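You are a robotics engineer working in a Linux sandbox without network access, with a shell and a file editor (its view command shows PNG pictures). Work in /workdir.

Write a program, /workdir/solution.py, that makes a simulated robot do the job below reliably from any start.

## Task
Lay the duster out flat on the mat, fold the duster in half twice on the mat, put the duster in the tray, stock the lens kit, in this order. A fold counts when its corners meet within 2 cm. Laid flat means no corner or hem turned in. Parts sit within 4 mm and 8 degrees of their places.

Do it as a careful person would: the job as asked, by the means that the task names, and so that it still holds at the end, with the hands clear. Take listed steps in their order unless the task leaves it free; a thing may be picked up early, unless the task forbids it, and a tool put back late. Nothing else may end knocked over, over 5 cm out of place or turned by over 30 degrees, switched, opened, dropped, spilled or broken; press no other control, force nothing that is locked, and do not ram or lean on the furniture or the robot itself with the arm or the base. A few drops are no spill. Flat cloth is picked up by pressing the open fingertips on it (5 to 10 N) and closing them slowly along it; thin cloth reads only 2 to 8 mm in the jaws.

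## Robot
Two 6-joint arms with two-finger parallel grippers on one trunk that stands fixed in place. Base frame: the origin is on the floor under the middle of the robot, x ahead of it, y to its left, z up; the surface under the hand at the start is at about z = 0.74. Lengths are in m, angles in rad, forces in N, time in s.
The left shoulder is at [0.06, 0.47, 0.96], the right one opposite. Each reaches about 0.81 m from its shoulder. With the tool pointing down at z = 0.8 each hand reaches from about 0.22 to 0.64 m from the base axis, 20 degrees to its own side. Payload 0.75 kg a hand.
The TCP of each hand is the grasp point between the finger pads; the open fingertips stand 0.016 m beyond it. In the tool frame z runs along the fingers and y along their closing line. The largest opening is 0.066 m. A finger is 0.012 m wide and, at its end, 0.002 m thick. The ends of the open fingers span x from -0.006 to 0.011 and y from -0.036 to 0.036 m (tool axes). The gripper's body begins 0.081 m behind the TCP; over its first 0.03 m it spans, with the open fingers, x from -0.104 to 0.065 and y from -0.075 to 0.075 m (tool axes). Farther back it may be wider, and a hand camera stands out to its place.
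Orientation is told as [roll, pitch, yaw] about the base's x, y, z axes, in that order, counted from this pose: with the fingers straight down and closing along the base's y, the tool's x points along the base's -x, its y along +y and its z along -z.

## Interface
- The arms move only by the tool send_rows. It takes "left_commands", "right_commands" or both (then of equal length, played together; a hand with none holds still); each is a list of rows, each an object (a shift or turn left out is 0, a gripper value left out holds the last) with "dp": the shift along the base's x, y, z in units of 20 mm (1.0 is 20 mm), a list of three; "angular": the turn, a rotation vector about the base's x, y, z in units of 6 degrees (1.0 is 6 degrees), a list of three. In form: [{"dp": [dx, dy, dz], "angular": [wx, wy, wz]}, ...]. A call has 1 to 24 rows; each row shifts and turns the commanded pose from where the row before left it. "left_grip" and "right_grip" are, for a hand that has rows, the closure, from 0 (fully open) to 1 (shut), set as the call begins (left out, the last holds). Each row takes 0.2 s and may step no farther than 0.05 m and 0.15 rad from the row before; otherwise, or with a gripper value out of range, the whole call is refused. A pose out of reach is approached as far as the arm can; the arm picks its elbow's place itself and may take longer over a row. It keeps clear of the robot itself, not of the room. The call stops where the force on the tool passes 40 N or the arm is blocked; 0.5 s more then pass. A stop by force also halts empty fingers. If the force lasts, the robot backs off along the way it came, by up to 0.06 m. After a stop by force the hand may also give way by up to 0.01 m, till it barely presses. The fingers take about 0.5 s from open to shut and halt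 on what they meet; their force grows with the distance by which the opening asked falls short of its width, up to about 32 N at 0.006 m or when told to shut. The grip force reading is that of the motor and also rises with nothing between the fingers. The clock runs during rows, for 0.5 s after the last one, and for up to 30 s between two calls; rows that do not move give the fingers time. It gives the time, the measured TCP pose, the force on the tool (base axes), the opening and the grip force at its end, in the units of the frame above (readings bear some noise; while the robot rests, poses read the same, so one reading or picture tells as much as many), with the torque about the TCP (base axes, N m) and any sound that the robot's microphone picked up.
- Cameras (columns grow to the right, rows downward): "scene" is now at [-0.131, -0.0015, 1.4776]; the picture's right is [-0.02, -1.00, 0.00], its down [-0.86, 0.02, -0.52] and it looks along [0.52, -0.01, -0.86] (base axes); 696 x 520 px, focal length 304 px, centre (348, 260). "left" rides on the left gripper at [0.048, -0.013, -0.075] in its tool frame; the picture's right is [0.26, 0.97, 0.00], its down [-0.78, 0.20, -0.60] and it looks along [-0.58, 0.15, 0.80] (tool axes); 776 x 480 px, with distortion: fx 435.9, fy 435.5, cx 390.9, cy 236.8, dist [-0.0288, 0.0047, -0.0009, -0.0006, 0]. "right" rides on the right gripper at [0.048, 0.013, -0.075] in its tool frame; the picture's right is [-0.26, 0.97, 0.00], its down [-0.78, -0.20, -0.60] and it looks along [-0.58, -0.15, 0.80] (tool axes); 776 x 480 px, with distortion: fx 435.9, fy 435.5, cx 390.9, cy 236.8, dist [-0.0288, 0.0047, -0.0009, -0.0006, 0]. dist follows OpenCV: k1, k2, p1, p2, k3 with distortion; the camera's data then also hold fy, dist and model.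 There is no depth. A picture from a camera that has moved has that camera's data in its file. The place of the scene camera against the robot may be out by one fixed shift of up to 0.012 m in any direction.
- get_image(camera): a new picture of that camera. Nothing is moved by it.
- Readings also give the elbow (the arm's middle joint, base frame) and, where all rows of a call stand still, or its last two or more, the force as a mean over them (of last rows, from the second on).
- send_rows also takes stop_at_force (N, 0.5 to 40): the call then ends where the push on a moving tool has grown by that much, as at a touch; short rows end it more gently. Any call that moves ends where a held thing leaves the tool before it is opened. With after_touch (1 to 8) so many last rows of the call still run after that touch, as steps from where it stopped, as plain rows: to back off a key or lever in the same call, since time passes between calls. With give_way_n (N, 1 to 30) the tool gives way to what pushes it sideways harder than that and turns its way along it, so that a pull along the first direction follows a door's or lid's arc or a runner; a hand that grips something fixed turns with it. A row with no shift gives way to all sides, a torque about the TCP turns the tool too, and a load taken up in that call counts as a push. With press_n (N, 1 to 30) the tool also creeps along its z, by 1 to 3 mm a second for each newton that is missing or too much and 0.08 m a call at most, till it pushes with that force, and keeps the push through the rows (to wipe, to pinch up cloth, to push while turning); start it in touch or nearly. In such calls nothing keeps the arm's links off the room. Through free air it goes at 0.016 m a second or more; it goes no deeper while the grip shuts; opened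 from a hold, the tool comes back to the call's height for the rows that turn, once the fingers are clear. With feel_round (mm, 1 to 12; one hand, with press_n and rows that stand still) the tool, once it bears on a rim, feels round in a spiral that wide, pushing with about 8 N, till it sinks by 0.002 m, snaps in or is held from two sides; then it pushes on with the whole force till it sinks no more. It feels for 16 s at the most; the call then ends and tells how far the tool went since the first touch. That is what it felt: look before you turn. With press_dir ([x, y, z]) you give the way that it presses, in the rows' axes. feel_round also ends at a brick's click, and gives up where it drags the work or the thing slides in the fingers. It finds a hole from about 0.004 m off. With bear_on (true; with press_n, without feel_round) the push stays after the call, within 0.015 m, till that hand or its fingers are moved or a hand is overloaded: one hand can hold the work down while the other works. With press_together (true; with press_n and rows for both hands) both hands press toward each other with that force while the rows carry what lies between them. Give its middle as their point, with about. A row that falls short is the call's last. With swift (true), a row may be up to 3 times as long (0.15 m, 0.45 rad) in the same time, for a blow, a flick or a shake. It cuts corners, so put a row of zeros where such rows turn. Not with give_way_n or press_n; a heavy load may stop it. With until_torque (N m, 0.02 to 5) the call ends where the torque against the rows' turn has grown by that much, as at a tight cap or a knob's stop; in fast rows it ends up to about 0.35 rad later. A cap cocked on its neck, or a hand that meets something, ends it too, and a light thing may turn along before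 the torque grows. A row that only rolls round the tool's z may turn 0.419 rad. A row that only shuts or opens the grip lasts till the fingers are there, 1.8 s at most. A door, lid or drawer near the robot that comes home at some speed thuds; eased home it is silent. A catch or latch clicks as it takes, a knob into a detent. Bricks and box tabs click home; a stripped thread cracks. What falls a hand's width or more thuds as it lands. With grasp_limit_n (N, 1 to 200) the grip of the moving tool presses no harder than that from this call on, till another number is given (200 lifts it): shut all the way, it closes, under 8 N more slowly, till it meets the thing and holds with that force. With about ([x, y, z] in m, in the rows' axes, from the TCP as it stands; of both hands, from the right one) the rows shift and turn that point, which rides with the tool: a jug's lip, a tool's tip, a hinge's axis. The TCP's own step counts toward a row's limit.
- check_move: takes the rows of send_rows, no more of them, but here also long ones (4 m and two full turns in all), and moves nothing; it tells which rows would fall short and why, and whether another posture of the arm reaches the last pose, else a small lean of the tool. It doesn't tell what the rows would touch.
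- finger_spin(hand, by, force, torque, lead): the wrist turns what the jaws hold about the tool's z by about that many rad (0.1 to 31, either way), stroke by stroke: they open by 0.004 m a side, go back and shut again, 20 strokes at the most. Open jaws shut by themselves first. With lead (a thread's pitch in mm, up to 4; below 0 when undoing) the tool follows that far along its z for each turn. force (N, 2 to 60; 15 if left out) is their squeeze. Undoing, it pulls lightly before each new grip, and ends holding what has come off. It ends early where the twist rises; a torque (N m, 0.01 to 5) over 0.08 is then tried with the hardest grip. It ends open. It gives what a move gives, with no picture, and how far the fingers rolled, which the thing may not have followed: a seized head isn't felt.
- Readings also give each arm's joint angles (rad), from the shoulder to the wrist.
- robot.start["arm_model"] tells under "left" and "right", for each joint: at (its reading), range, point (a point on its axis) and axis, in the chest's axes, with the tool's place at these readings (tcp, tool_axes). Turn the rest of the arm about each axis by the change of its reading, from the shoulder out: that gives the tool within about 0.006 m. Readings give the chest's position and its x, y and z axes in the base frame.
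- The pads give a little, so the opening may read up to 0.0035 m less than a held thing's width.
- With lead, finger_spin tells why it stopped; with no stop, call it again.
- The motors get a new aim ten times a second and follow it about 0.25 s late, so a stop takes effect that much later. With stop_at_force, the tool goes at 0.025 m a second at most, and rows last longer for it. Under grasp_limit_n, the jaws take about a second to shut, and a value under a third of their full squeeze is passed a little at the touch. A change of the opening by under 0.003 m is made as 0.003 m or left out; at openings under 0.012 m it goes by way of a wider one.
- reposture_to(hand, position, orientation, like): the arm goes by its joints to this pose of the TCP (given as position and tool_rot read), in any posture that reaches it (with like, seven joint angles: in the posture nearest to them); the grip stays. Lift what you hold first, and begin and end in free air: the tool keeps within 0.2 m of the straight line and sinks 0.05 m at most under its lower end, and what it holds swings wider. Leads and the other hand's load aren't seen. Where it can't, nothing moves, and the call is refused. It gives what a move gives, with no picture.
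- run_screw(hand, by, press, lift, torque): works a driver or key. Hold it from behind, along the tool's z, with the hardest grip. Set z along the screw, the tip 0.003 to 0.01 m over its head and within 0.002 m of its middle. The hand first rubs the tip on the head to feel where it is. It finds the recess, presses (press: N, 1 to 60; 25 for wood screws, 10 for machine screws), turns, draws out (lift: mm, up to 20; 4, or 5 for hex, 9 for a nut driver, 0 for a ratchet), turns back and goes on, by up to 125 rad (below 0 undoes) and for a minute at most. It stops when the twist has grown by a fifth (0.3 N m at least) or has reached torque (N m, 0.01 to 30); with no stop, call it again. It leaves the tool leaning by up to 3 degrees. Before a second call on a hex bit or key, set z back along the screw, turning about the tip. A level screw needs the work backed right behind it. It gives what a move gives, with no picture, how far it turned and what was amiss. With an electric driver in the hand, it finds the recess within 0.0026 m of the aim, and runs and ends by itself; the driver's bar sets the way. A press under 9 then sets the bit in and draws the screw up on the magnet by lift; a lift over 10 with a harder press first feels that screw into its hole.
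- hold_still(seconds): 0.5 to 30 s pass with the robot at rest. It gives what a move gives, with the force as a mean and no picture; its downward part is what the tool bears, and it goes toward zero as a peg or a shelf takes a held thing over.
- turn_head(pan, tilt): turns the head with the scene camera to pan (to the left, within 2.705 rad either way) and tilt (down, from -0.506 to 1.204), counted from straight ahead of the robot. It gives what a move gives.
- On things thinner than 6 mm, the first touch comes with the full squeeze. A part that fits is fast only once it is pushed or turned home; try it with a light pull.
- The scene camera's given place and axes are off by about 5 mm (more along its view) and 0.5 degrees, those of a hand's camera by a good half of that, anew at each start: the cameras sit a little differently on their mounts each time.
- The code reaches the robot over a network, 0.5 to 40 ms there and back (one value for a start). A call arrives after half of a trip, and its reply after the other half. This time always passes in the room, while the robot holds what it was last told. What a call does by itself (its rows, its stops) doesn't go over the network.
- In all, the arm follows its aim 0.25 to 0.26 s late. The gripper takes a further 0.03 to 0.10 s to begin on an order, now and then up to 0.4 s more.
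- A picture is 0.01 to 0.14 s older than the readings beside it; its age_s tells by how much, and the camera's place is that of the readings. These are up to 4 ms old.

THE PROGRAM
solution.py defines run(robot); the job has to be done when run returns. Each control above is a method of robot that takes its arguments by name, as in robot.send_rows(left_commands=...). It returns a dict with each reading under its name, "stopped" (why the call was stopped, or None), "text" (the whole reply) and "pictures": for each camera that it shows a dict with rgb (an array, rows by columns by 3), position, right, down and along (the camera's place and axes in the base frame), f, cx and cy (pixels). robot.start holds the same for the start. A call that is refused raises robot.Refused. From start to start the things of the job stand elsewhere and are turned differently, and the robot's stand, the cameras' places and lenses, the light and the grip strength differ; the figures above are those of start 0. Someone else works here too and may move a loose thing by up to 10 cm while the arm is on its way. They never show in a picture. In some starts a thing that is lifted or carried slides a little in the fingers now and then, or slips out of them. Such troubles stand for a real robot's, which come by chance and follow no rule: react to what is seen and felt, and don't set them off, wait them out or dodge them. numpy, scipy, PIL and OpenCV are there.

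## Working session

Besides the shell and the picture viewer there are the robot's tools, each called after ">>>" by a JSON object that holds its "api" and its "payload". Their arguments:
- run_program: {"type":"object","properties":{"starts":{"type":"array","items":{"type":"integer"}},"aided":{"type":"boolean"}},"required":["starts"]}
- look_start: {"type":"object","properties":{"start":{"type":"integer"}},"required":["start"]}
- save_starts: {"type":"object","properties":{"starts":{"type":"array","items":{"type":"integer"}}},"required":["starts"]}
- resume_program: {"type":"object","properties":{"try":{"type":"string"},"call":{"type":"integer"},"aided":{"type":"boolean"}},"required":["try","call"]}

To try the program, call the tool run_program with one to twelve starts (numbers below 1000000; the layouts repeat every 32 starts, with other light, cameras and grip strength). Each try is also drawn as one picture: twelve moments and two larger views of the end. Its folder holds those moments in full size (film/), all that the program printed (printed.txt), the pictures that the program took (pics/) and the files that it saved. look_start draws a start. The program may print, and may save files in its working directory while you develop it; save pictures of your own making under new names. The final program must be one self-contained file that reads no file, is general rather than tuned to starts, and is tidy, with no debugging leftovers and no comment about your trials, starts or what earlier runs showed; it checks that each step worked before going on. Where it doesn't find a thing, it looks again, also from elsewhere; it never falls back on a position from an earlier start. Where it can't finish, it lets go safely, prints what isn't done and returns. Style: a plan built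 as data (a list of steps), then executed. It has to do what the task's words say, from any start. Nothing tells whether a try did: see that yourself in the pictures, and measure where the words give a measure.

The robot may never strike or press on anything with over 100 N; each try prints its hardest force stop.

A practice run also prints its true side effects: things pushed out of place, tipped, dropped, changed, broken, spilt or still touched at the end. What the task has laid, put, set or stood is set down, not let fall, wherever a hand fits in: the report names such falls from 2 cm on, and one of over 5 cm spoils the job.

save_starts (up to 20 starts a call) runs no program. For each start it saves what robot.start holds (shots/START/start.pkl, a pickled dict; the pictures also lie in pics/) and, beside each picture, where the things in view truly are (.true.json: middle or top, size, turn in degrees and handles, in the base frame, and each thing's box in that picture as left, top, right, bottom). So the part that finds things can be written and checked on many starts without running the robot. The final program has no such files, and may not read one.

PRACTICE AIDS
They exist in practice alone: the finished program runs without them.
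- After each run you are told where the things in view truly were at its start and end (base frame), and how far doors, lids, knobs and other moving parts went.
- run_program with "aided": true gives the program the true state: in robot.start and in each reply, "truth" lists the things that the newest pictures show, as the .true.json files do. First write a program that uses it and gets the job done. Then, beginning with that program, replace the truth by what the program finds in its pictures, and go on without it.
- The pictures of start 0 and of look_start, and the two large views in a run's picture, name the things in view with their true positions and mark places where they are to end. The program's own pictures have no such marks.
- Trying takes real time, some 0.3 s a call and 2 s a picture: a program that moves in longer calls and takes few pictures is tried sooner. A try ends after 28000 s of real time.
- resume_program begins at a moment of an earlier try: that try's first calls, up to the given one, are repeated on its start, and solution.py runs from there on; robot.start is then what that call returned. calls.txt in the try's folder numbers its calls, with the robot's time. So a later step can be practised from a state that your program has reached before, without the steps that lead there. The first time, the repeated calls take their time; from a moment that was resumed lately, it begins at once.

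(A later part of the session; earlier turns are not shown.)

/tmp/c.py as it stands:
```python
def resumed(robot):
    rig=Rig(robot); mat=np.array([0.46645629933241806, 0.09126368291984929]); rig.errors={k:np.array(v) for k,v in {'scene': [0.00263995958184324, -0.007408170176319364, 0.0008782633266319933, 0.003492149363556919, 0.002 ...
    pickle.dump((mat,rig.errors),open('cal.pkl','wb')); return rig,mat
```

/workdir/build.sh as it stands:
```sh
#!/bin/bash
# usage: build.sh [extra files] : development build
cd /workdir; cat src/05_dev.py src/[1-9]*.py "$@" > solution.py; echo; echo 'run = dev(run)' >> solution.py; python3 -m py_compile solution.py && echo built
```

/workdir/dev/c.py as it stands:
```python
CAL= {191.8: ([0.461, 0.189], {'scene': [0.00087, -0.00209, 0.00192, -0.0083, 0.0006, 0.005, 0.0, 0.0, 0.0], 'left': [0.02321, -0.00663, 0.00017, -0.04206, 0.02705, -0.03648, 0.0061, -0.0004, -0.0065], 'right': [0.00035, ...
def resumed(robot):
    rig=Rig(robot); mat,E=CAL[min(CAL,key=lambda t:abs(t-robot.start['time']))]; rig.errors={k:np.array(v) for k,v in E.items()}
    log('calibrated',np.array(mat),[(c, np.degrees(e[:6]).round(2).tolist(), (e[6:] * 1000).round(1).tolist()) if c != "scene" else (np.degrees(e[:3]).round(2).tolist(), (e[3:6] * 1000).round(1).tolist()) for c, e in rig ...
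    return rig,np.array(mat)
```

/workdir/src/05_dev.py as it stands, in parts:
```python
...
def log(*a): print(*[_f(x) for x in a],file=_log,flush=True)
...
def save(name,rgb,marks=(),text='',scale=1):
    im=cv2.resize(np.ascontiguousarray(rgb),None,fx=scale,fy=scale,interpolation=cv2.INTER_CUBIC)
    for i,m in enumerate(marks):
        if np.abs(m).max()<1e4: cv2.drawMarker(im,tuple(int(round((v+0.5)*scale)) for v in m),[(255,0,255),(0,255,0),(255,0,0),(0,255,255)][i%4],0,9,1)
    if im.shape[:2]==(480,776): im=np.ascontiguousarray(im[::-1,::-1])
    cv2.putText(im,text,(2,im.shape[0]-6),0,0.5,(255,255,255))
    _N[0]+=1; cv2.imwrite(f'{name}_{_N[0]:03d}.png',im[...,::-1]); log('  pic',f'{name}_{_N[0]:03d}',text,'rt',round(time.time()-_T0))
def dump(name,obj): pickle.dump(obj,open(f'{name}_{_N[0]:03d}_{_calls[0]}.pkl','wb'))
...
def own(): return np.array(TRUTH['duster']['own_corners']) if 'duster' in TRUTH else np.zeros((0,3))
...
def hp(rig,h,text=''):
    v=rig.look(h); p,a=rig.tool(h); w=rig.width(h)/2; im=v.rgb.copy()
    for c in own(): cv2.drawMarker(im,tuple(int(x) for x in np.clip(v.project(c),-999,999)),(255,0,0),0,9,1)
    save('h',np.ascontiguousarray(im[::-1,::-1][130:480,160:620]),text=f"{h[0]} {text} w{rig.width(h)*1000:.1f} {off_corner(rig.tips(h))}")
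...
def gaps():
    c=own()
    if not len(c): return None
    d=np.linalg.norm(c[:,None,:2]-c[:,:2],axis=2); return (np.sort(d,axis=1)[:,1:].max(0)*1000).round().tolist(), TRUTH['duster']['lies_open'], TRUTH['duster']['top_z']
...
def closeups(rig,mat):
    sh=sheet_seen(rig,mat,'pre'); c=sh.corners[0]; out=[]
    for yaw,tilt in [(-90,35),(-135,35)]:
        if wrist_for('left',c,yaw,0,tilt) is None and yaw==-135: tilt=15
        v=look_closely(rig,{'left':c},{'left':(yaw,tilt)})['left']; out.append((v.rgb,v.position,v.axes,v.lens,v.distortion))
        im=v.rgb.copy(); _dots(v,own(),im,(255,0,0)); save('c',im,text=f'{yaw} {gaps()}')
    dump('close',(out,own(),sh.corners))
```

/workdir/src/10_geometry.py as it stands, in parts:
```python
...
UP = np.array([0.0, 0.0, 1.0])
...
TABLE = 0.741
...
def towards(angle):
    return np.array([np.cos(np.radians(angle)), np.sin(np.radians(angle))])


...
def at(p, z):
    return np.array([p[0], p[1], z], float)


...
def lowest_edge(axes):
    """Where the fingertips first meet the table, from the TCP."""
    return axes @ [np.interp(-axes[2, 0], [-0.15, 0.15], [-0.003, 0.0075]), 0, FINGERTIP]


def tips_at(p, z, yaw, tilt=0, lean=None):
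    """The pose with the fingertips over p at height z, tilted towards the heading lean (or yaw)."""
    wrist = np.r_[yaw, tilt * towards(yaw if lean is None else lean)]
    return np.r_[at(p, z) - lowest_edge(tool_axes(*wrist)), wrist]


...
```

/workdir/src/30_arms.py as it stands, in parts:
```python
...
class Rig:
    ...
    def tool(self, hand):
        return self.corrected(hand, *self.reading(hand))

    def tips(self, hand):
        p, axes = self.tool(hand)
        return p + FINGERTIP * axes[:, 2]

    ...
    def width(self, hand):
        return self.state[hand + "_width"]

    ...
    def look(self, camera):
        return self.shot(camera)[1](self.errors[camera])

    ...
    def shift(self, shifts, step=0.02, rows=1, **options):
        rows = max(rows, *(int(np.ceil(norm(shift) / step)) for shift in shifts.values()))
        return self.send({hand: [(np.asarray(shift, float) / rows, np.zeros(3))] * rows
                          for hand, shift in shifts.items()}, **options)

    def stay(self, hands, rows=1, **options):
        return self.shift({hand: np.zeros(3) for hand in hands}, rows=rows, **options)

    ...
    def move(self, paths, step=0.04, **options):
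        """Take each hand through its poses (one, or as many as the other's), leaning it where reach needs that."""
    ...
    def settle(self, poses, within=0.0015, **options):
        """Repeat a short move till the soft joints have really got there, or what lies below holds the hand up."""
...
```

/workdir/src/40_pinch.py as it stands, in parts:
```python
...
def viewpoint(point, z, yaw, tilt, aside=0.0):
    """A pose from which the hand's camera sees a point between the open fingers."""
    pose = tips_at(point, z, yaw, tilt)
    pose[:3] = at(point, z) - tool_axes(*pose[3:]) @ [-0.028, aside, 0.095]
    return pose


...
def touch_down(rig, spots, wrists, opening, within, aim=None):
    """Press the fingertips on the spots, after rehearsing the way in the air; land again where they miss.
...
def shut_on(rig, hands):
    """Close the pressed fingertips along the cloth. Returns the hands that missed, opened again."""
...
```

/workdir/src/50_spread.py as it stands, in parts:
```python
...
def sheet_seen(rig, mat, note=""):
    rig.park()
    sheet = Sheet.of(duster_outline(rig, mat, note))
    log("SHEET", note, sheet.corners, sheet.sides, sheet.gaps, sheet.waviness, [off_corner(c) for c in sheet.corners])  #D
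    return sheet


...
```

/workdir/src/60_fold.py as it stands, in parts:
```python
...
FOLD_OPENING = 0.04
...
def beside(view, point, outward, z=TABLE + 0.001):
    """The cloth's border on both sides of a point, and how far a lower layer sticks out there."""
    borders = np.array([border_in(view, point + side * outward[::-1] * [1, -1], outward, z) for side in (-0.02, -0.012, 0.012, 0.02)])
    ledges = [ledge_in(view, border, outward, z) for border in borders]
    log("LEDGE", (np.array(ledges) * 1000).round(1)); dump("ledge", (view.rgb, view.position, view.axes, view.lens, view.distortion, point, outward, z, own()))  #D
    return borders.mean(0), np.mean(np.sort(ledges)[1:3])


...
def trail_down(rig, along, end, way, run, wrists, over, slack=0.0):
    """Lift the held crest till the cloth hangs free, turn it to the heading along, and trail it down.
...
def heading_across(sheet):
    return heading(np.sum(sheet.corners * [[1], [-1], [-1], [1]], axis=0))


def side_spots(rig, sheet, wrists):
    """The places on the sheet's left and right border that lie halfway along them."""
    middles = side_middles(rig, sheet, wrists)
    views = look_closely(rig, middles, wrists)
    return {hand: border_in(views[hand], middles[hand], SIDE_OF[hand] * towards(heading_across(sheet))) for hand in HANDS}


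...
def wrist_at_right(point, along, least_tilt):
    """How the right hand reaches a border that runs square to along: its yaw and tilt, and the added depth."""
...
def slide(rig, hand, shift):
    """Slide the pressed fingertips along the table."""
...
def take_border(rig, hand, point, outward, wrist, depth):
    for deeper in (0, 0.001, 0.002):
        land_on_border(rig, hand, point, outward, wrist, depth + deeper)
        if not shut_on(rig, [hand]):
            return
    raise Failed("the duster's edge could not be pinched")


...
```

```bash
cd /workdir; cp -r src /tmp/src_bak_g; cat > dev/w13.py <<'E'
MAXCALLS[0]=220
def rel(c0): return ((own()-c0)*1000).round().astype(int).tolist()
def big(rig,h,text):
    v=rig.look(h); save('c',v.rgb,text=text); dump('view',(v.rgb,v.position,v.axes,v.lens,v.distortion,own(),rig.tips(h))); return v
def land_on_ledge(rig, point, outward, wrist):
    hand='left'
    def aim(_):
        p, axes = rig.tool(hand); view = rig.look(hand); c = p + lowest_edge(axes)
        border, ledge = beside(view, point, outward, c[2]); depth=np.clip(ledge/2-0.0005,0.0025,0.006)
        save("h", view.rgb[::-1, ::-1][130:480, 160:620], [], f"{(border - c[:2]) @ outward * 1000:.1f} / {depth * 1000:.1f} L{ledge*1000:.1f}")
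        return border - depth * outward
    touch_down(rig, {hand: point - 0.003 * outward}, {hand: wrist}, FOLD_OPENING, (0.001, 0.002), aim)
def run(robot):
    rig,mat=resumed(robot); rig.look('scene'); c0=own(); log('R C0',c0)
    sheet = sheet_seen(rig, mat, "once"); along = heading_across(sheet); across = towards(along)
    right, deeper = wrist_at_right(sheet.corners[1:3].mean(0) + 0.005 * across, along, 32)
    wrists = {"left": (along - 180, 30), "right": right}; wrist=wrists['left']
    borders = side_spots(rig, sheet, wrists); point=borders['left']
    rig.move({'right':tips_at(borders['right']-0.08*across,0.83,*right)})
    for _ in range(5):
        rig.move({"left": tips_at(point, TABLE + 0.03, *wrist)}, grip={"left": FOLD_OPENING})
        point, ledge = beside(big(rig,'left','bare'), point, across); log('R ledge',ledge,rel(c0))
        if ledge > 0.007: break
        touch_down(rig, {"left": point - 0.016 * across}, {"left": wrist}, FOLD_OPENING, (0.005, 0.008))
        slide(rig, "left", (ledge - 0.011) * across)
        rig.shift({"left": 0.02 * UP})
    land_on_ledge(rig,point,across,wrist); shut_on(rig,['left']); log('R B',rig.width('left'),rel(c0)); at0=rig.pose('left'); log('R mark',_calls[0],at0)
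    rig.stay(['left'],grip={'left':0.03}); hp(rig,'left','open'); rig.shift({'left':at(0.01*across,0.03)}); big(rig,'left','up'); log('R up',rel(c0))
    rig.move({"left": viewpoint(point + 0.04 * across, TABLE + 0.03, along - 180, 40)}); big(rig,'left','away')
    take_border(rig, "right", borders["right"] - 0.008 * across, -across, wrists["right"], 0.005 + deeper); big(rig,'left','right'); log('R right',rig.width('right'),rel(c0)); log('R mark',_calls[0])
    pose=at0+np.r_[-0.008*across,0.004,0,0,0]
    rig.move({'left':[pose+np.r_[0.01*across,0.03,0,0,0],pose]},grip={'left':0.04},step=0.01); rig.settle({'left':pose}); hp(rig,'left','over')
    rig.stay(['left'],grip={'left':0},grasp_limit_n=200); rig.stay(['left']); hp(rig,'left','regrip'); log('R regrip',rig.width('left'),rig.pose('left')-pose,rel(c0))
    end = np.array([mat[0] - 0.13, rig.tips("right")[1]])
    trail_down(rig, 90, end, towards(180), 0.2, {"left": (-180, -35), "right": (right[0] - along, 35)}, 8)
    sh=sheet_seen(rig,mat,'end'); log('R end',own(),gaps()); closeups(rig,mat)
E
./build.sh /tmp/c.py dev/w13.py; cat dev/x.sh dev/m.py
```

```text
built
#!/bin/bash
cd /workdir; grep -E '^R |SHORT|Error|^level|^AIM|^TOUCH|Failed' runs/${1/_/_start}/log.txt | cut -c1-260 | head -${3:-40}; python3 dev/m.py $1 4 480 ${2:-c,s,v} 2 99
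import sys,glob,os,re
from PIL import Image, ImageDraw
# m.py run cols width prefixes [first last] : montage in shooting order; cols=0 gives one row per start
run,cols,w,pre=sys.argv[1],int(sys.argv[2]),int(sys.argv[3]),sys.argv[4].split(',')
lo,hi=(int(sys.argv[5]),int(sys.argv[6])) if len(sys.argv)>5 else (0,999)
ds=[d for r in run.split(',') for d in sorted(glob.glob('/workdir/runs/'+(r+'_*' if '_' not in r else r.replace('_','_start'))),key=lambda d:int(d.split('start')[1]))]
num=lambda f:int(f[-7:-4])
rows=[sorted([f for p in pre for f in glob.glob(f'{d}/{p}_[0-9][0-9][0-9].png') if lo<=num(f)<=hi],key=num) for d in ds]
if cols: rows=[r[i:i+cols] for r in rows for i in range(0,len(r),cols)]
rows=[r for r in rows if r]
def load(f):
    im=Image.open(f).convert('RGB'); im=im.resize((w,int(im.size[1]*w/im.size[0])),Image.LANCZOS)
    ImageDraw.Draw(im).text((3,2),f.split('start')[1].replace('/',' ')[:-4],fill=(255,0,255)); return im
ims=[[load(f) for f in r] for r in rows]; hs=[max(i.size[1] for i in r) for r in ims]
W=Image.new('RGB',(w*max(map(len,rows)),sum(hs)))
for y,r in enumerate(ims):
    for x,im in enumerate(r): W.paste(im,(x*w,sum(hs[:y])))
W.save('/workdir/pics/a.png'); print(W.size)
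```

>>> {"api": "resume_program", "payload": {"try": "072_start3", "call": 160, "aided": true}}

```text
start 3: the program ran to its end; ended at 339 s after 116 calls; force stops 0; side effects: lens cloth is still touched; picture: runs/086_start3/film.png
truly, at the start (base frame, m): duster middle [0.411, 0.043, 0.76], its own corners [[0.383, 0.104, 0.741], [0.418, 0.064, 0.759], [0.461, -0.078, 0.742], [0.361, 0.016, 0.746]], 20% lying open; mat top [0.463, 0.089, 0.741], turned -90.0 degrees; tray top [0.403, -0.236, 0.744], turned -90.0 degrees; lens spray bottle middle [0.622, -0.447, 0.788], turned 27.0 degrees; lens brush middle [0.629, -0.357, 0.79], turned -71.0 degrees; air blower middle [0.317, -0.422, 0.79], turned -60.0 degrees; swab tube middle [0.501, -0.386, 0.78], turned 1.0 degrees; tray middle [0.435, -0.236, 0.752], turned -90.0 degrees
truly, at the end (base frame, m): duster middle [0.515, 0.025, 0.81], its own corners [[0.531, 0.055, 0.741], [0.524, 0.061, 0.742], [0.454, 0.03, 0.743], [0.447, 0.023, 0.743]], 15% lying open; mat top [0.463, 0.089, 0.741], turned -90.0 degrees; tray top [0.403, -0.236, 0.744], turned -90.0 degrees; lens spray bottle middle [0.622, -0.447, 0.788], turned 27.0 degrees; lens brush middle [0.629, -0.357, 0.79], turned -71.0 degrees; air blower middle [0.317, -0.422, 0.79], turned -60.0 degrees; swab tube middle [0.501, -0.386, 0.78], turned 1.0 degrees; tray middle [0.435, -0.236, 0.752], turned -90.0 degrees; leaflet middle [0.769, -0.169, 0.873], turned -90.0 degrees; clamp bar middle [0.538, 0.439, 0.744], turned 0.0 degrees; thumb nut middle [0.423, 0.434, 0.747], turned -90.0 degrees; lens wipe carton middle [0.883, 0.199, 0.757], turned -87.0 degrees; thumb nut middle [0.348, 0.434, 0.747], turned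 -90.0 degrees; thumb nut middle [0.383, 0.499, 0.747], turned -90.0 degrees
EXC
```

```bash
cd /workdir; grep -E "^R|Trace|Error|Failed|TOUCH" runs/086_start3/log.txt | cut -c1-220 | head -40; python3 dev/m.py 086_3 5 384 c,h,s
```

```text
R C0 [[0.596, 0.139, 0.743], [0.588, 0.139, 0.743], [0.281, 0.137, 0.744], [0.278, 0.136, 0.744]]
R ledge 0.0 [[0, 0, 0], [0, 0, 0], [0, 0, 0], [0, 0, 0]]
TOUCH ['left', [1.4, -0.6], [0.1, -0.3, -0.3], [-3.6, 3.2, 7.1]]
R ledge 0.0054 [[0, 0, 0], [-3, -2, 0], [6, 2, 0], [1, 0, 1]]
TOUCH ['left', [-4.2, 2.2], [1.0, 0.7, -0.3], [-3.7, 3.0, 11.8]]
R ledge 0.0061 [[0, 0, 0], [-3, -2, 0], [6, 2, 0], [1, 0, 1]]
TOUCH ['left', [-2.6, 0.5], [0.6, 0.4, -0.1], [-3.3, 1.9, 6.7]]
R ledge 0.0066 [[0, 0, 0], [-4, -2, 0], [7, 3, 0], [1, 0, 1]]
TOUCH ['left', [-2.6, 2.1], [0.8, 0.5, -0.1], [-4.6, 2.8, 8.8]]
R ledge 0.0076 [[0, 0, 0], [-5, -2, 0], [9, 4, 0], [1, 0, 1]]
TOUCH ['left', [-2.1, 2.2], [0.3, -0.0, -0.1], [-5.9, 5.8, 10.0]]
TOUCH ['left', [-2.5, 1.3], [0.3, 0.6, -0.1], [-4.5, 4.0, 9.3]]
TOUCH ['left', [-0.0, 0.6], [0.1, -0.1, -0.0], [-4.6, 5.0, 9.5]]
R B 0.0 [[-2, 1, 0], [-5, -1, 0], [10, 4, 0], [2, 1, 1]]
R mark 79 [0.438, 0.148, 0.782, -89.305, -0.567, -29.362]
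R up [[-2, 1, 0], [-5, -1, 0], [10, 4, 0], [2, 1, 1]]
TOUCH ['right', [-2.2, -12.1], [-0.7, 0.4, 0.3], [-3.4, -3.8, 7.7]]
TOUCH ['right', [-0.6, -3.7], [-0.1, 0.2, -0.2], [-2.1, -4.6, 9.1]]
TOUCH ['right', [-1.2, 2.1], [-0.1, -0.1, 0.0], [-2.8, -3.8, 8.7]]
TOUCH ['right', [2.0, 3.2], [0.5, -0.1, 0.1], [-4.8, -5.0, 7.4]]
TOUCH ['right', [-0.0, 1.4], [-0.3, 0.0, -0.1], [-3.1, -3.9, 7.3]]
R right 0.0027 [[-1, -6, 0], [-5, -8, 0], [8, -10, 0], [3, -11, 1]]
R mark 108
R regrip 0.0 [0.0, -0.001, -0.0, 0.032, -0.03, -0.167] [[-1, -6, 0], [-5, -8, 0], [8, -10, 0], [3, -11, 1]]
Traceback (most recent call last):
<run_path>.Failed: the duster slipped
(1920, 1405)
```

View /workdir/pics/a.png

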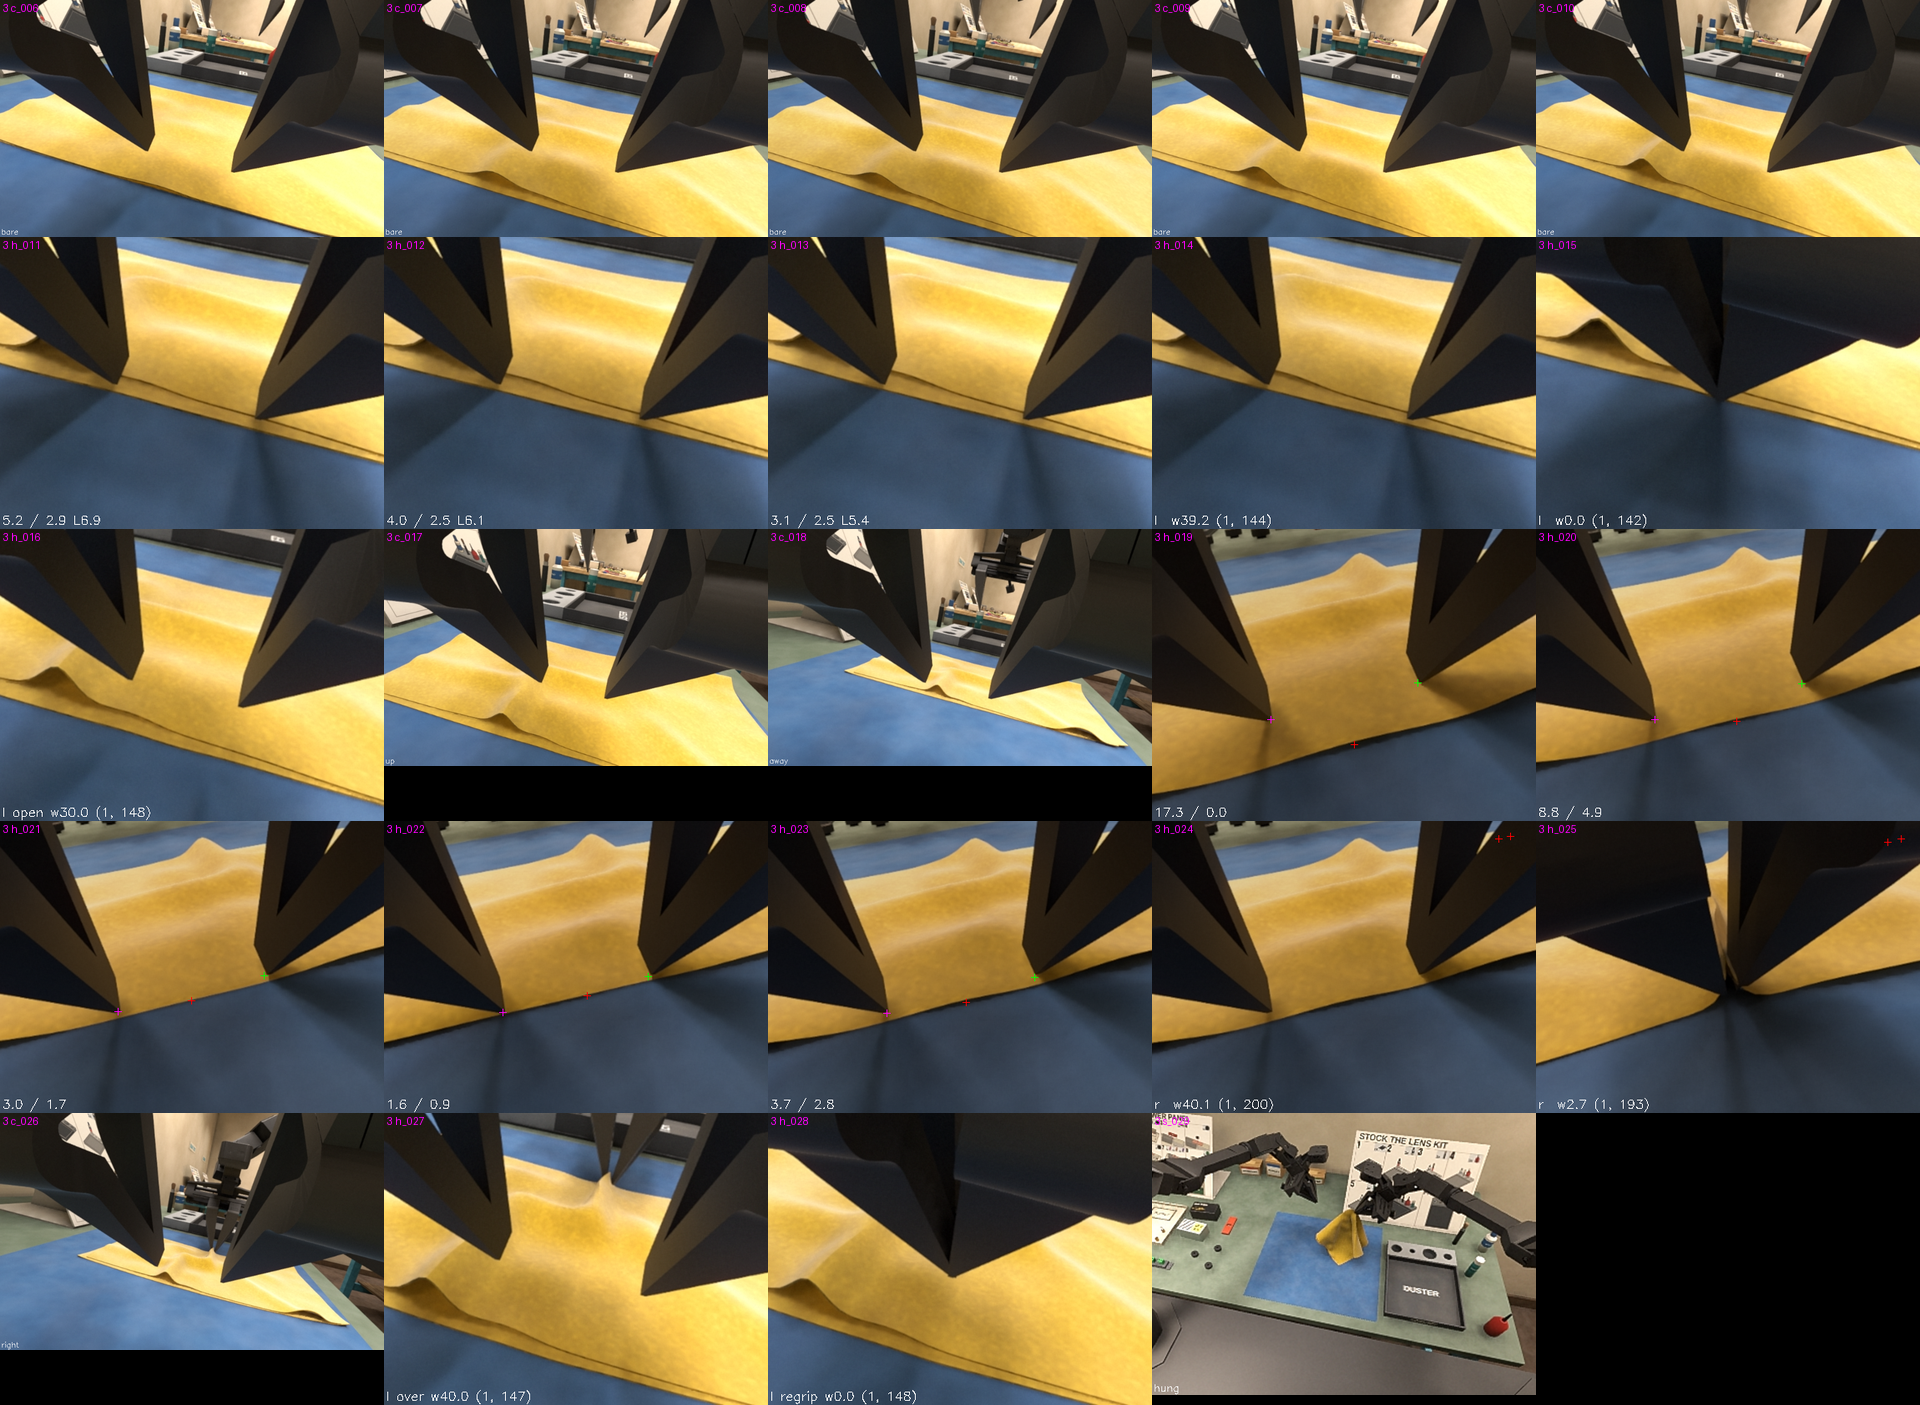

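```bash
cd /workdir; cat > dev/w14.py <<'E'
MAXCALLS[0]=220
FOLD_OPENING=0.044
def rel(c0): return ((own()-c0)*1000).round().astype(int).tolist()
def big(rig,h,text):
    v=rig.look(h); save('c',v.rgb,text=text); dump('view',(v.rgb,v.position,v.axes,v.lens,v.distortion,own(),rig.tips(h))); return v
def land_on_ledge(rig, point, outward, wrist):
    hand='left'
    def aim(_):
        p, axes = rig.tool(hand); view = rig.look(hand); c = p + lowest_edge(axes)
        border, ledge = beside(view, point, outward, c[2]); depth=np.clip(ledge-0.004,0.004,0.008)
        save("h", view.rgb[::-1, ::-1][130:480, 160:620], [], f"{(border - c[:2]) @ outward * 1000:.1f} / {depth * 1000:.1f} L{ledge*1000:.1f}")
        return border - depth * outward
    touch_down(rig, {hand: point - 0.006 * outward}, {hand: wrist}, FOLD_OPENING, (0.0015, 0.002), aim)
def run(robot):
    rig,mat=resumed(robot); rig.look('scene'); c0=own(); log('R C0',c0)
    sheet = sheet_seen(rig, mat, "once"); along = heading_across(sheet); across = towards(along)
    right, deeper = wrist_at_right(sheet.corners[1:3].mean(0) + 0.005 * across, along, 32)
    wrists = {"left": (along - 180, 30), "right": right}; wrist=wrists['left']
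    borders = side_spots(rig, sheet, wrists); point=borders['left']
    rig.move({'right':tips_at(borders['right']-0.08*across,0.83,*right)})
    for _ in range(5):
        rig.move({"left": tips_at(point, TABLE + 0.03, *wrist)}, grip={"left": FOLD_OPENING})
        point, ledge = beside(big(rig,'left','bare'), point, across); log('R ledge',ledge,rel(c0))
        if ledge > 0.011: break
        touch_down(rig, {"left": point - (ledge+0.01) * across}, {"left": wrist}, FOLD_OPENING, (0.005, 0.008))
        slide(rig, "left", (ledge - 0.021) * across)
        rig.shift({"left": 0.02 * UP})
    land_on_ledge(rig,point,across,wrist); assert not shut_on(rig,['left']); log('R B',rig.width('left'),rel(c0)); at0=rig.pose('left'); log('R mark',_calls[0],at0,point,borders,right,along)
    tip=rig.tips('left')[:2]; tip=point+((tip-point)@towards(along-90))*towards(along-90)
    rig.stay(['left'],grip={'left':0.025}); hp(rig,'left','open'); rig.shift({'left':at(0.01*across,0.03)}); big(rig,'left','up'); log('R up',rel(c0))
    touch_down(rig, {"left": tip - (ledge+0.01) * across}, {"left": wrist}, 0.056, (0.005, 0.005)); hp(rig,'left','pull')
    slide(rig,'left',(ledge+0.003)*across); hp(rig,'left','pulled'); log('R pulled',rel(c0)); z=rig.pose('left')[2]
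    rig.shift({'left':0.03*UP}); big(rig,'left','up')
    pose=tips_at(tip-0.011*across,TABLE,*wrist); pose[2]=z+0.004
    rig.move({'left':pose},grip={'left':0.044},step=0.01); rig.settle({'left':pose}); hp(rig,'left','over')
    rig.stay(['left'],grip={'left':0},grasp_limit_n=200); rig.stay(['left']); hp(rig,'left','regrip'); log('R regrip',rig.width('left'),rig.pose('left')-pose,rel(c0))
    take_border(rig, "right", borders["right"] - 0.003 * across, -across, wrists["right"], 0.007 + deeper); big(rig,'left','right'); log('R right',rig.width('right'),rel(c0)); log('R mark',_calls[0])
    end = np.array([mat[0] - 0.13, rig.tips("right")[1]])
    trail_down(rig, 90, end, towards(180), 0.2, {"left": (-180, -35), "right": (right[0] - along, 35)}, 8)
    sh=sheet_seen(rig,mat,'end'); log('R end',own(),gaps()); closeups(rig,mat)
E
./build.sh /tmp/c.py dev/w14.py
```

```text
built
```

>>> {"api": "resume_program", "payload": {"try": "072_start3", "call": 160, "aided": true}}

```text
start 3: the program ran to its end; ended at 256 s after 41 calls; force stops 0; side effects: none; picture: runs/087_start3/film.png
truly, at the start (base frame, m): duster middle [0.411, 0.043, 0.76], its own corners [[0.383, 0.104, 0.741], [0.418, 0.064, 0.759], [0.461, -0.078, 0.742], [0.361, 0.016, 0.746]], 20% lying open; mat top [0.463, 0.089, 0.741], turned -90.0 degrees; tray top [0.403, -0.236, 0.744], turned -90.0 degrees; lens spray bottle middle [0.622, -0.447, 0.788], turned 27.0 degrees; lens brush middle [0.629, -0.357, 0.79], turned -71.0 degrees; air blower middle [0.317, -0.422, 0.79], turned -60.0 degrees; swab tube middle [0.501, -0.386, 0.78], turned 1.0 degrees; tray middle [0.435, -0.236, 0.752], turned -90.0 degrees
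truly, at the end (base frame, m): duster middle [0.436, 0.064, 0.743], its own corners [[0.591, 0.142, 0.742], [0.582, 0.139, 0.743], [0.29, 0.14, 0.743], [0.279, 0.136, 0.745]], 50% lying open; mat top [0.463, 0.089, 0.741], turned -90.0 degrees; tray top [0.403, -0.236, 0.744], turned -90.0 degrees; lens spray bottle middle [0.622, -0.447, 0.788], turned 27.0 degrees; lens brush middle [0.629, -0.357, 0.79], turned -71.0 degrees; air blower middle [0.317, -0.422, 0.79], turned -60.0 degrees; swab tube middle [0.501, -0.386, 0.78], turned 1.0 degrees; tray middle [0.435, -0.236, 0.752], turned -90.0 degrees; thumb nut middle [0.423, 0.434, 0.747], turned -90.0 degrees; thumb nut middle [0.348, 0.434, 0.747], turned -90.0 degrees; clamp bar middle [0.538, 0.439, 0.744], turned 0.0 degrees; leaflet middle [0.769, -0.169, 0.873], turned -90.0 degrees; thumb nut middle [0.383, 0.499, 0.747], turned -90.0 degrees; supply module middle [0.473, 0.544, 0.761], turned -95.0 degrees; backup battery middle [0.573, 0.544, 0.761], turned -86.0 degrees; lens wipe carton middle [0.883, 0.199, 0.757], turned -87.0 degrees
EXC
```

```bash
cd /workdir; grep -E "^R|Trace|Error|Failed|^HUNG|^DOWN" runs/087_start3/log.txt | cut -c1-260 | head -40; python3 dev/m.py 087_3 5 384 c,h,s
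```

```text
R C0 [[0.596, 0.139, 0.743], [0.588, 0.139, 0.743], [0.281, 0.137, 0.744], [0.278, 0.136, 0.744]]
R ledge 0.0 [[0, 0, 0], [0, 0, 0], [0, 0, 0], [0, 0, 0]]
R ledge 0.0168 [[0, 0, 1], [-5, -1, 0], [9, 3, -1], [1, 0, 1]]
Traceback (most recent call last):
AssertionError
(1920, 292)
```

View /workdir/pics/a.png

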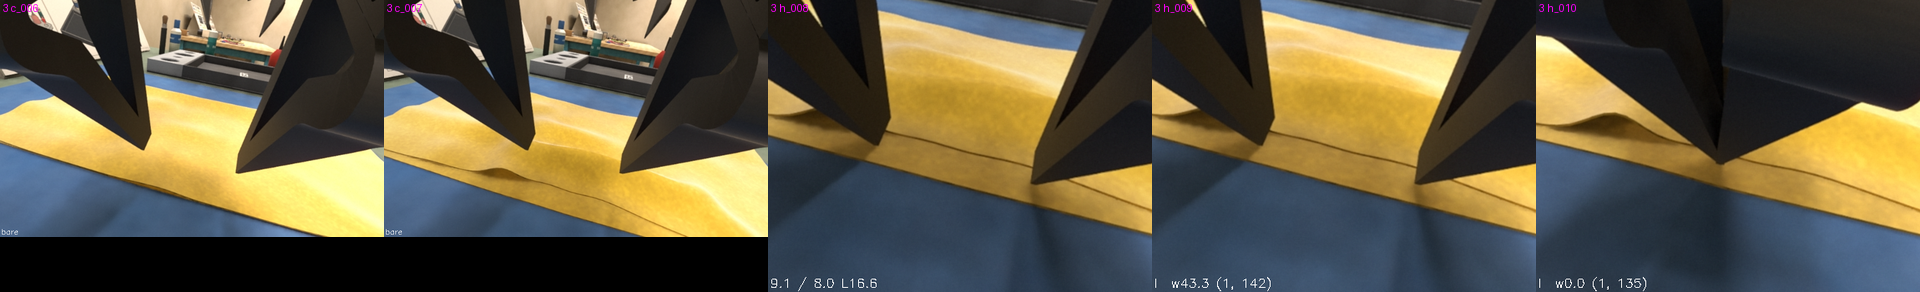

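```bash
cd /workdir; for b in d e f; do grep -h "^FOLD_OPENING" /tmp/src_bak_$b/60_fold.py; done; for r in 069 070 071 072 083; do echo $r $(grep -h "^SHUT" runs/${r}_*/log.txt | awk '{n[$3]++; if($4<0.0005) m[$3]++} END{for(k in n) printf "%s %d/%d  ",k,m[k],n[k]}'); done; grep -h "^PINCH" runs/083_*/log.txt | awk '{t=$5; gsub(/\]/,"",t); k=$3" t"int(t/12)*12; n[k]++; if($6<0.0005) m[k]++} END{for(k in n) print k,m[k]+0"/"n[k]}' | sort; tail -22 runs/087_start3/log.txt | cut -c1-200 | head -16; ls runs/083_start35/ | head -5
```

```text
FOLD_OPENING = 0.056
FOLD_OPENING = 0.056
FOLD_OPENING = 0.056
069
070
071 left 1/15 right 0/17
072 left 0/19 right 1/21
083 left 0/26 right 0/26
0.05 t0 7/57
0.05 t12 0/23
0.05 t24 0/4
0.05 t36 0/5
0.058 t0 1/7
0.066 t0 1/1
  > 32 247.1 l [0.434, 0.138, 0.773] [-90, 0, -30] F[-2.7, 1.9, 2.3] w0.0438/0.1  
  > 33 249.0 l [0.44, 0.141, 0.774] [-89, 1, -30] F[-2.8, 1.1, 1.5] w0.0438/0.0  
  > 34 251.5 l [0.441, 0.139, 0.762] [-90, 0, -30] F[-4.1, 3.0, 5.4] w0.0436/0.1  
  > 35 252.8 l [0.442, 0.139, 0.761] [-89, 1, -30] F[-5.7, 4.5, 9.1] w0.0433/0.0  
LEDGE [10.0, 16.8, 17.2, 16.4]
  pic h_008 9.1 / 8.0 L16.6 rt 71
TOUCH ['left', [-1.8, 1.0], [0.3, 0.3, 0.0], [-5.7, 4.5, 9.1]]
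  pic h_009 l  w43.3 (1, 142) rt 72
  > 38 254.6 l [0.446, 0.138, 0.761] [-90, 1, -31] F[-2.9, 1.5, 10.1] w0.0/25.6  
  > 39 255.3 l [0.446, 0.138, 0.761] [-90, 1, -31] F[-3.7, 2.5, 9.9] w0.0/25.8  
  pic h_010 l  w0.0 (1, 135) rt 81
SHUT 40 left 0.0 25.8 [0.446, 0.13, 0.747] [[0.591, 0.142, 0.742], [0.581, 0.139, 0.743], [0.29, 0.14, 0.743], [0.279, 0.136, 0.745]]
  > 41 256.3 l [0.442, 0.14, 0.783] [-90, 0, -30] F[2.3, -1.3, -2.5] w0.0/25.7  
Traceback (most recent call last):
  File "solution.py", line 32, in run
    try: fn(Spy(robot))
a_004.png
a_005.png
a_006.png
a_009.png
a_010.png
```

```bash
cd /workdir; sed -i 's/^FOLD_OPENING=0.044/FOLD_OPENING=0.056/; s/^def rel(c0): return .*/def rel(c0): return ((own()-c0)*1000).round().astype(int).tolist(), TRUTH["duster"]["top_z"]/' dev/w14.py; ./build.sh /tmp/c.py dev/w14.py; python3 dev/f1.py 083 | cut -c1-200; python3 dev/f1.py 072 | cut -c1-200
```

```text
built
083_start35 | open 1.0 | l w2.0 far/near [143, 127] mid0 -1 | r w2.2 far/near [138, 145] mid0 1 | hung dz [-5, -3] dx [9, 8] | end [11, -2, -14] [9, 1, -2]
083_start35 | open 0.98 | l w1.5 far/near [144, 135] mid0 1 | r w7.5 far/near [121, 124] mid0 -6 | hung dz [1, -20] dx [2, -17] | end [1, -1, 0] [-19, 11, -13]
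083_start37 | open 0.99 | l w2.2 far/near [153, 123] mid0 -5 | r w2.5 far/near [147, 138] mid0 -4 | hung dz [-35, 1] dx [-15, -17] | end [-16, 34, 0] [-20, -2, 1]
083_start37 | open 0.97 | l w4.5 far/near [151, 127] mid0 -7 | r w2.5 far/near [141, 137] mid0 -3 | hung dz [-29, -8] dx [-15, -10] | end [-18, 28, 6] [-16, -4, -6]
083_start39 | open 1.0 | l w10.6 far/near [141, 135] mid0 2 | r w2.5 far/near [136, 146] mid0 6 | hung dz [-16, -2] dx [-4, -8] | end [-6, 15, -2] [-11, 3, -2]
083_start40 | open 1.0 | l w6.3 far/near [141, 139] mid0 4 | r w5.2 far/near [124, 151] mid0 18 | hung dz [-28, -10] dx [-19, 0] | end [-23, 38, 8] [-18, 0, -5]
083_start40 | open 0.94 | l w3.1 far/near [131, 143] mid0 9 | r w2.0 far/near [79, 153] mid0 16 | hung dz [1, 36] dx [0, 4] | end [-3, -26, -9] [4, -30, 1]
083_start42 | open 0.99 | l w11.2 far/near [134, 138] mid0 6 | r w2.6 far/near [131, 150] mid0 9 | hung dz [-14, -3] dx [-5, -4] | end [-6, 14, -3] [-9, 1, -5]
083_start43 | open 0.96 | l w2.3 far/near [144, 137] mid0 2 | r w2.9 far/near [137, 139] mid0 2 | hung dz [-1, -11] dx [-4, -9] | end [-1, 3, -9] [-13, 7, -7]
083_start44 | open 1.0 | l w3.0 far/near [140, 122] mid0 4 | r w2.2 far/near [138, 141] mid0 2 | hung dz [-42, -5] dx [-7, -14] | end [-7, 14, -3] [-14, 1, -1]
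083_start44 | open 1.0 | l w2.2 far/near [140, 144] mid0 5 | r w3.0 far/near [137, 142] mid0 7 | hung dz [-2, -5] dx [0, -8] | end [-2, 0, 0] [-9, -3, -3]
083_start45 | open 1.0 | l w2.9 far/near [132, 125] mid0 3 | r w9.0 far/near [141, 138] mid0 1 | hung dz [-20, -10] dx [2, 0] | end [7, 15, -1] [2, 16, -5]
083_start47 | open 0.99 | l w8.6 far/near [136, 134] mid0 3 | r w4.9 far/near [141, 138] mid0 -1 | hung dz [-15, 0] dx [-8, -4] | end [-6, 13, -5] [-5, 2, 1]
083_start48 | open 0.98 | l w1.5 far/near [144, 131] mid0 -5 | r w4.7 far/near [146, 125] mid0 -6 | hung dz [4, -15] dx [-2, -8] | end [-3, 2, -6] [-7, 1, 1]
083_start62 | open 0.95 | l w3.2 far/near [121, 133] mid0 3 | r w2.5 far/near [139, 144] mid0 3 | hung dz [3, -6] dx [2, -1] | end [0, 5, -4] [-6, -3, -5]
072_start0 | open 0.96 | l w1.6 far/near [148, 126] mid0 -5 | r w2.3 far/near [142, 141] mid0 -1 | hung dz [-35, -4] dx [-23, -17] | end [-24, 34, -2] [-20, -3, -9]
072_start1 | open 0.97 | l w1.9 far/near [144, 135] mid0 -2 | r w1.9 far/near [145, 139] mid0 -2 | hung dz [-2, -10] dx [-7, -4] | end [-9, 0, -1] [-10, -3, -8]
072_start12 | open 0.98 | l w2.0 far/near [137, 143] mid0 6 | r w1.8 far/near [149, 143] mid0 5 | hung dz [-1, -22] dx [-3, -6] | end [-6, 0, -4] [-9, -9, 0]
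072_start12 | open 1.0 | l w2.2 far/near [135, 146] mid0 7 | r w2.2 far/near [138, 148] mid0 3 | hung dz [3, -4] dx [3, 6] | end [5, -10, -8] [6, 1, -3]
072_start2 | open 1.0 | l w2.0 far/near [141, 144] mid0 4 | r w2.2 far/near [138, 141] mid0 2 | hung dz [2, -7] dx [6, 19] | end [5, -4, 0] [-4, 0, -1]
072_start3 | open 0.98 | l w7.4 far/near [144, 127] mid0 4 | r w2.2 far/near [141, 145] mid0 3 | hung dz [-1, -4] dx [11, 6] | end [8, 0, 0] [-3, -1, 0]
072_start30 | open 0.96 | l w2.0 far/near [134, 119] mid0 9 | r w1.6 far/near [111, 163] mid0 15 | hung dz [-34, 19] dx [-9, 14] | end [-12, 25, -12] [-7, -10, -10]
072_start4 | open 1.0 | l w1.9 far/near [134, 144] mid0 5 | r w1.9 far/near [138, 143] mid0 4 | hung dz [-4, -8] dx [0, -4] | end [-1, 3, 1] [-8, -4, -1]
072_start5 | open 1.0 | l w2.3 far/near [145, 136] mid0 -4 | r w2.3 far/near [149, 112] mid0 -4 | hung dz [3, -9] dx [0, 0] | end [6, 0, -2] [3, 17, -1]
072_start6 | open 0.96 | l w1.7 far/near [139, 119] mid0 3 | r w2.0 far/near [144, 143] mid0 1 | hung dz [-16, -7] dx [-4, -2] | end [-2, 9, -4] [-5, 4, -5]
072_start9 | open 0.99 | l w1.7 far/near [123, 135] mid0 1 | r w2.4 far/near [145, 143] mid0 1 | hung dz [12, -3] dx [10, 16] | end [13, -24, -12] [13, -2, -2]
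```

>>> {"api": "resume_program", "payload": {"try": "072_start3", "call": 160, "aided": true}}

```text
start 3: the program ran to its end; ended at 317 s after 94 calls; force stops 0; side effects: none; picture: runs/088_start3/film.png
truly, at the start (base frame, m): duster middle [0.411, 0.043, 0.76], its own corners [[0.383, 0.104, 0.741], [0.418, 0.064, 0.759], [0.461, -0.078, 0.742], [0.361, 0.016, 0.746]], 20% lying open; mat top [0.463, 0.089, 0.741], turned -90.0 degrees; tray top [0.403, -0.236, 0.744], turned -90.0 degrees; lens spray bottle middle [0.622, -0.447, 0.788], turned 27.0 degrees; lens brush middle [0.629, -0.357, 0.79], turned -71.0 degrees; air blower middle [0.317, -0.422, 0.79], turned -60.0 degrees; swab tube middle [0.501, -0.386, 0.78], turned 1.0 degrees; tray middle [0.435, -0.236, 0.752], turned -90.0 degrees
truly, at the end (base frame, m): duster middle [0.408, 0.052, 0.753], its own corners [[0.52, 0.009, 0.741], [0.429, 0.161, 0.742], [0.471, 0.14, 0.741], [0.421, 0.017, 0.741]], 29% lying open; mat top [0.463, 0.089, 0.741], turned -90.0 degrees; tray top [0.403, -0.236, 0.744], turned -90.0 degrees; lens spray bottle middle [0.622, -0.447, 0.788], turned 27.0 degrees; lens brush middle [0.629, -0.357, 0.79], turned -71.0 degrees; air blower middle [0.317, -0.422, 0.79], turned -60.0 degrees; swab tube middle [0.501, -0.386, 0.78], turned 1.0 degrees; clamp bar middle [0.538, 0.439, 0.744], turned 0.0 degrees; thumb nut middle [0.423, 0.434, 0.747], turned -90.0 degrees; lens wipe carton middle [0.883, 0.199, 0.757], turned -87.0 degrees; thumb nut middle [0.348, 0.434, 0.747], turned -90.0 degrees; backup battery middle [0.573, 0.544, 0.761], turned -86.0 degrees; thumb nut middle [0.383, 0.499, 0.747], turned -90.0 degrees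; supply module middle [0.473, 0.544, 0.761], turned -95.0 degrees; ferrule carton middle [0.888, 0.359, 0.777], turned -95.0 degrees; tray middle [0.435, -0.236, 0.752], turned -90.0 degrees
```

```bash
cd /workdir; grep -E "^R|Trace|Error|Failed|^HUNG|^DOWN" runs/088_start3/log.txt | cut -c1-260 | head -40; python3 dev/m.py 088_3 5 384 c,h,s
```

```text
R C0 [[0.596, 0.139, 0.743], [0.588, 0.139, 0.743], [0.281, 0.137, 0.744], [0.278, 0.136, 0.744]]
R ledge 0.0 [[[0, 0, 0], [0, 0, 0], [0, 0, 0], [0, 0, 0]], 0.755]
R ledge 0.0154 [[[0, 0, 0], [-2, -7, 1], [10, 3, -1], [1, 0, 1]], 0.755]
R B 0.0016 [[[-37, 24, 0], [-28, 18, 1], [11, 5, 0], [9, 5, 1]], 0.765]
R mark 40 [0.447, 0.14, 0.761, -88.862, 1.282, -30.804] [0.44, 0.145] {'left': [0.44, 0.146], 'right': [0.44, 0.003]} [90.5989, 32] 90.5989
R up [[[-37, 24, 0], [-27, 18, 1], [10, 5, 0], [9, 5, 1]], 0.763]
R pulled [[[-37, 24, -1], [-23, 22, 0], [2, 7, 1], [9, 6, 0]], 0.765]
R regrip 0.0018 [0.0, -0.001, -0.0, 0.021, -0.092, 0.151] [[[-44, 25, 0], [-43, 33, -2], [11, 26, -3], [9, 6, -1]], 0.769]
R right 0.0023 [[[-44, 25, 0], [-43, 33, -2], [12, 12, -3], [9, -9, -1]], 0.776]
R mark 76
HUNG [[0.476, 0.066, 0.756], [0.521, 0.129, 0.805], [0.524, 0.147, 0.77], [0.42, 0.019, 0.741]] 0.0896 0.1009 [0.0018, 0.0022]
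DOWN 80 [[0.518, 0.009, 0.743], [0.438, 0.158, 0.742], [0.471, 0.14, 0.741], [0.421, 0.017, 0.741]] 0.0932
R end [[0.52, 0.009, 0.741], [0.429, 0.161, 0.742], [0.471, 0.14, 0.741], [0.421, 0.017, 0.741]] [[99.0, 144.0, 177.0], 0.29, 0.782]
(1920, 1168)
```

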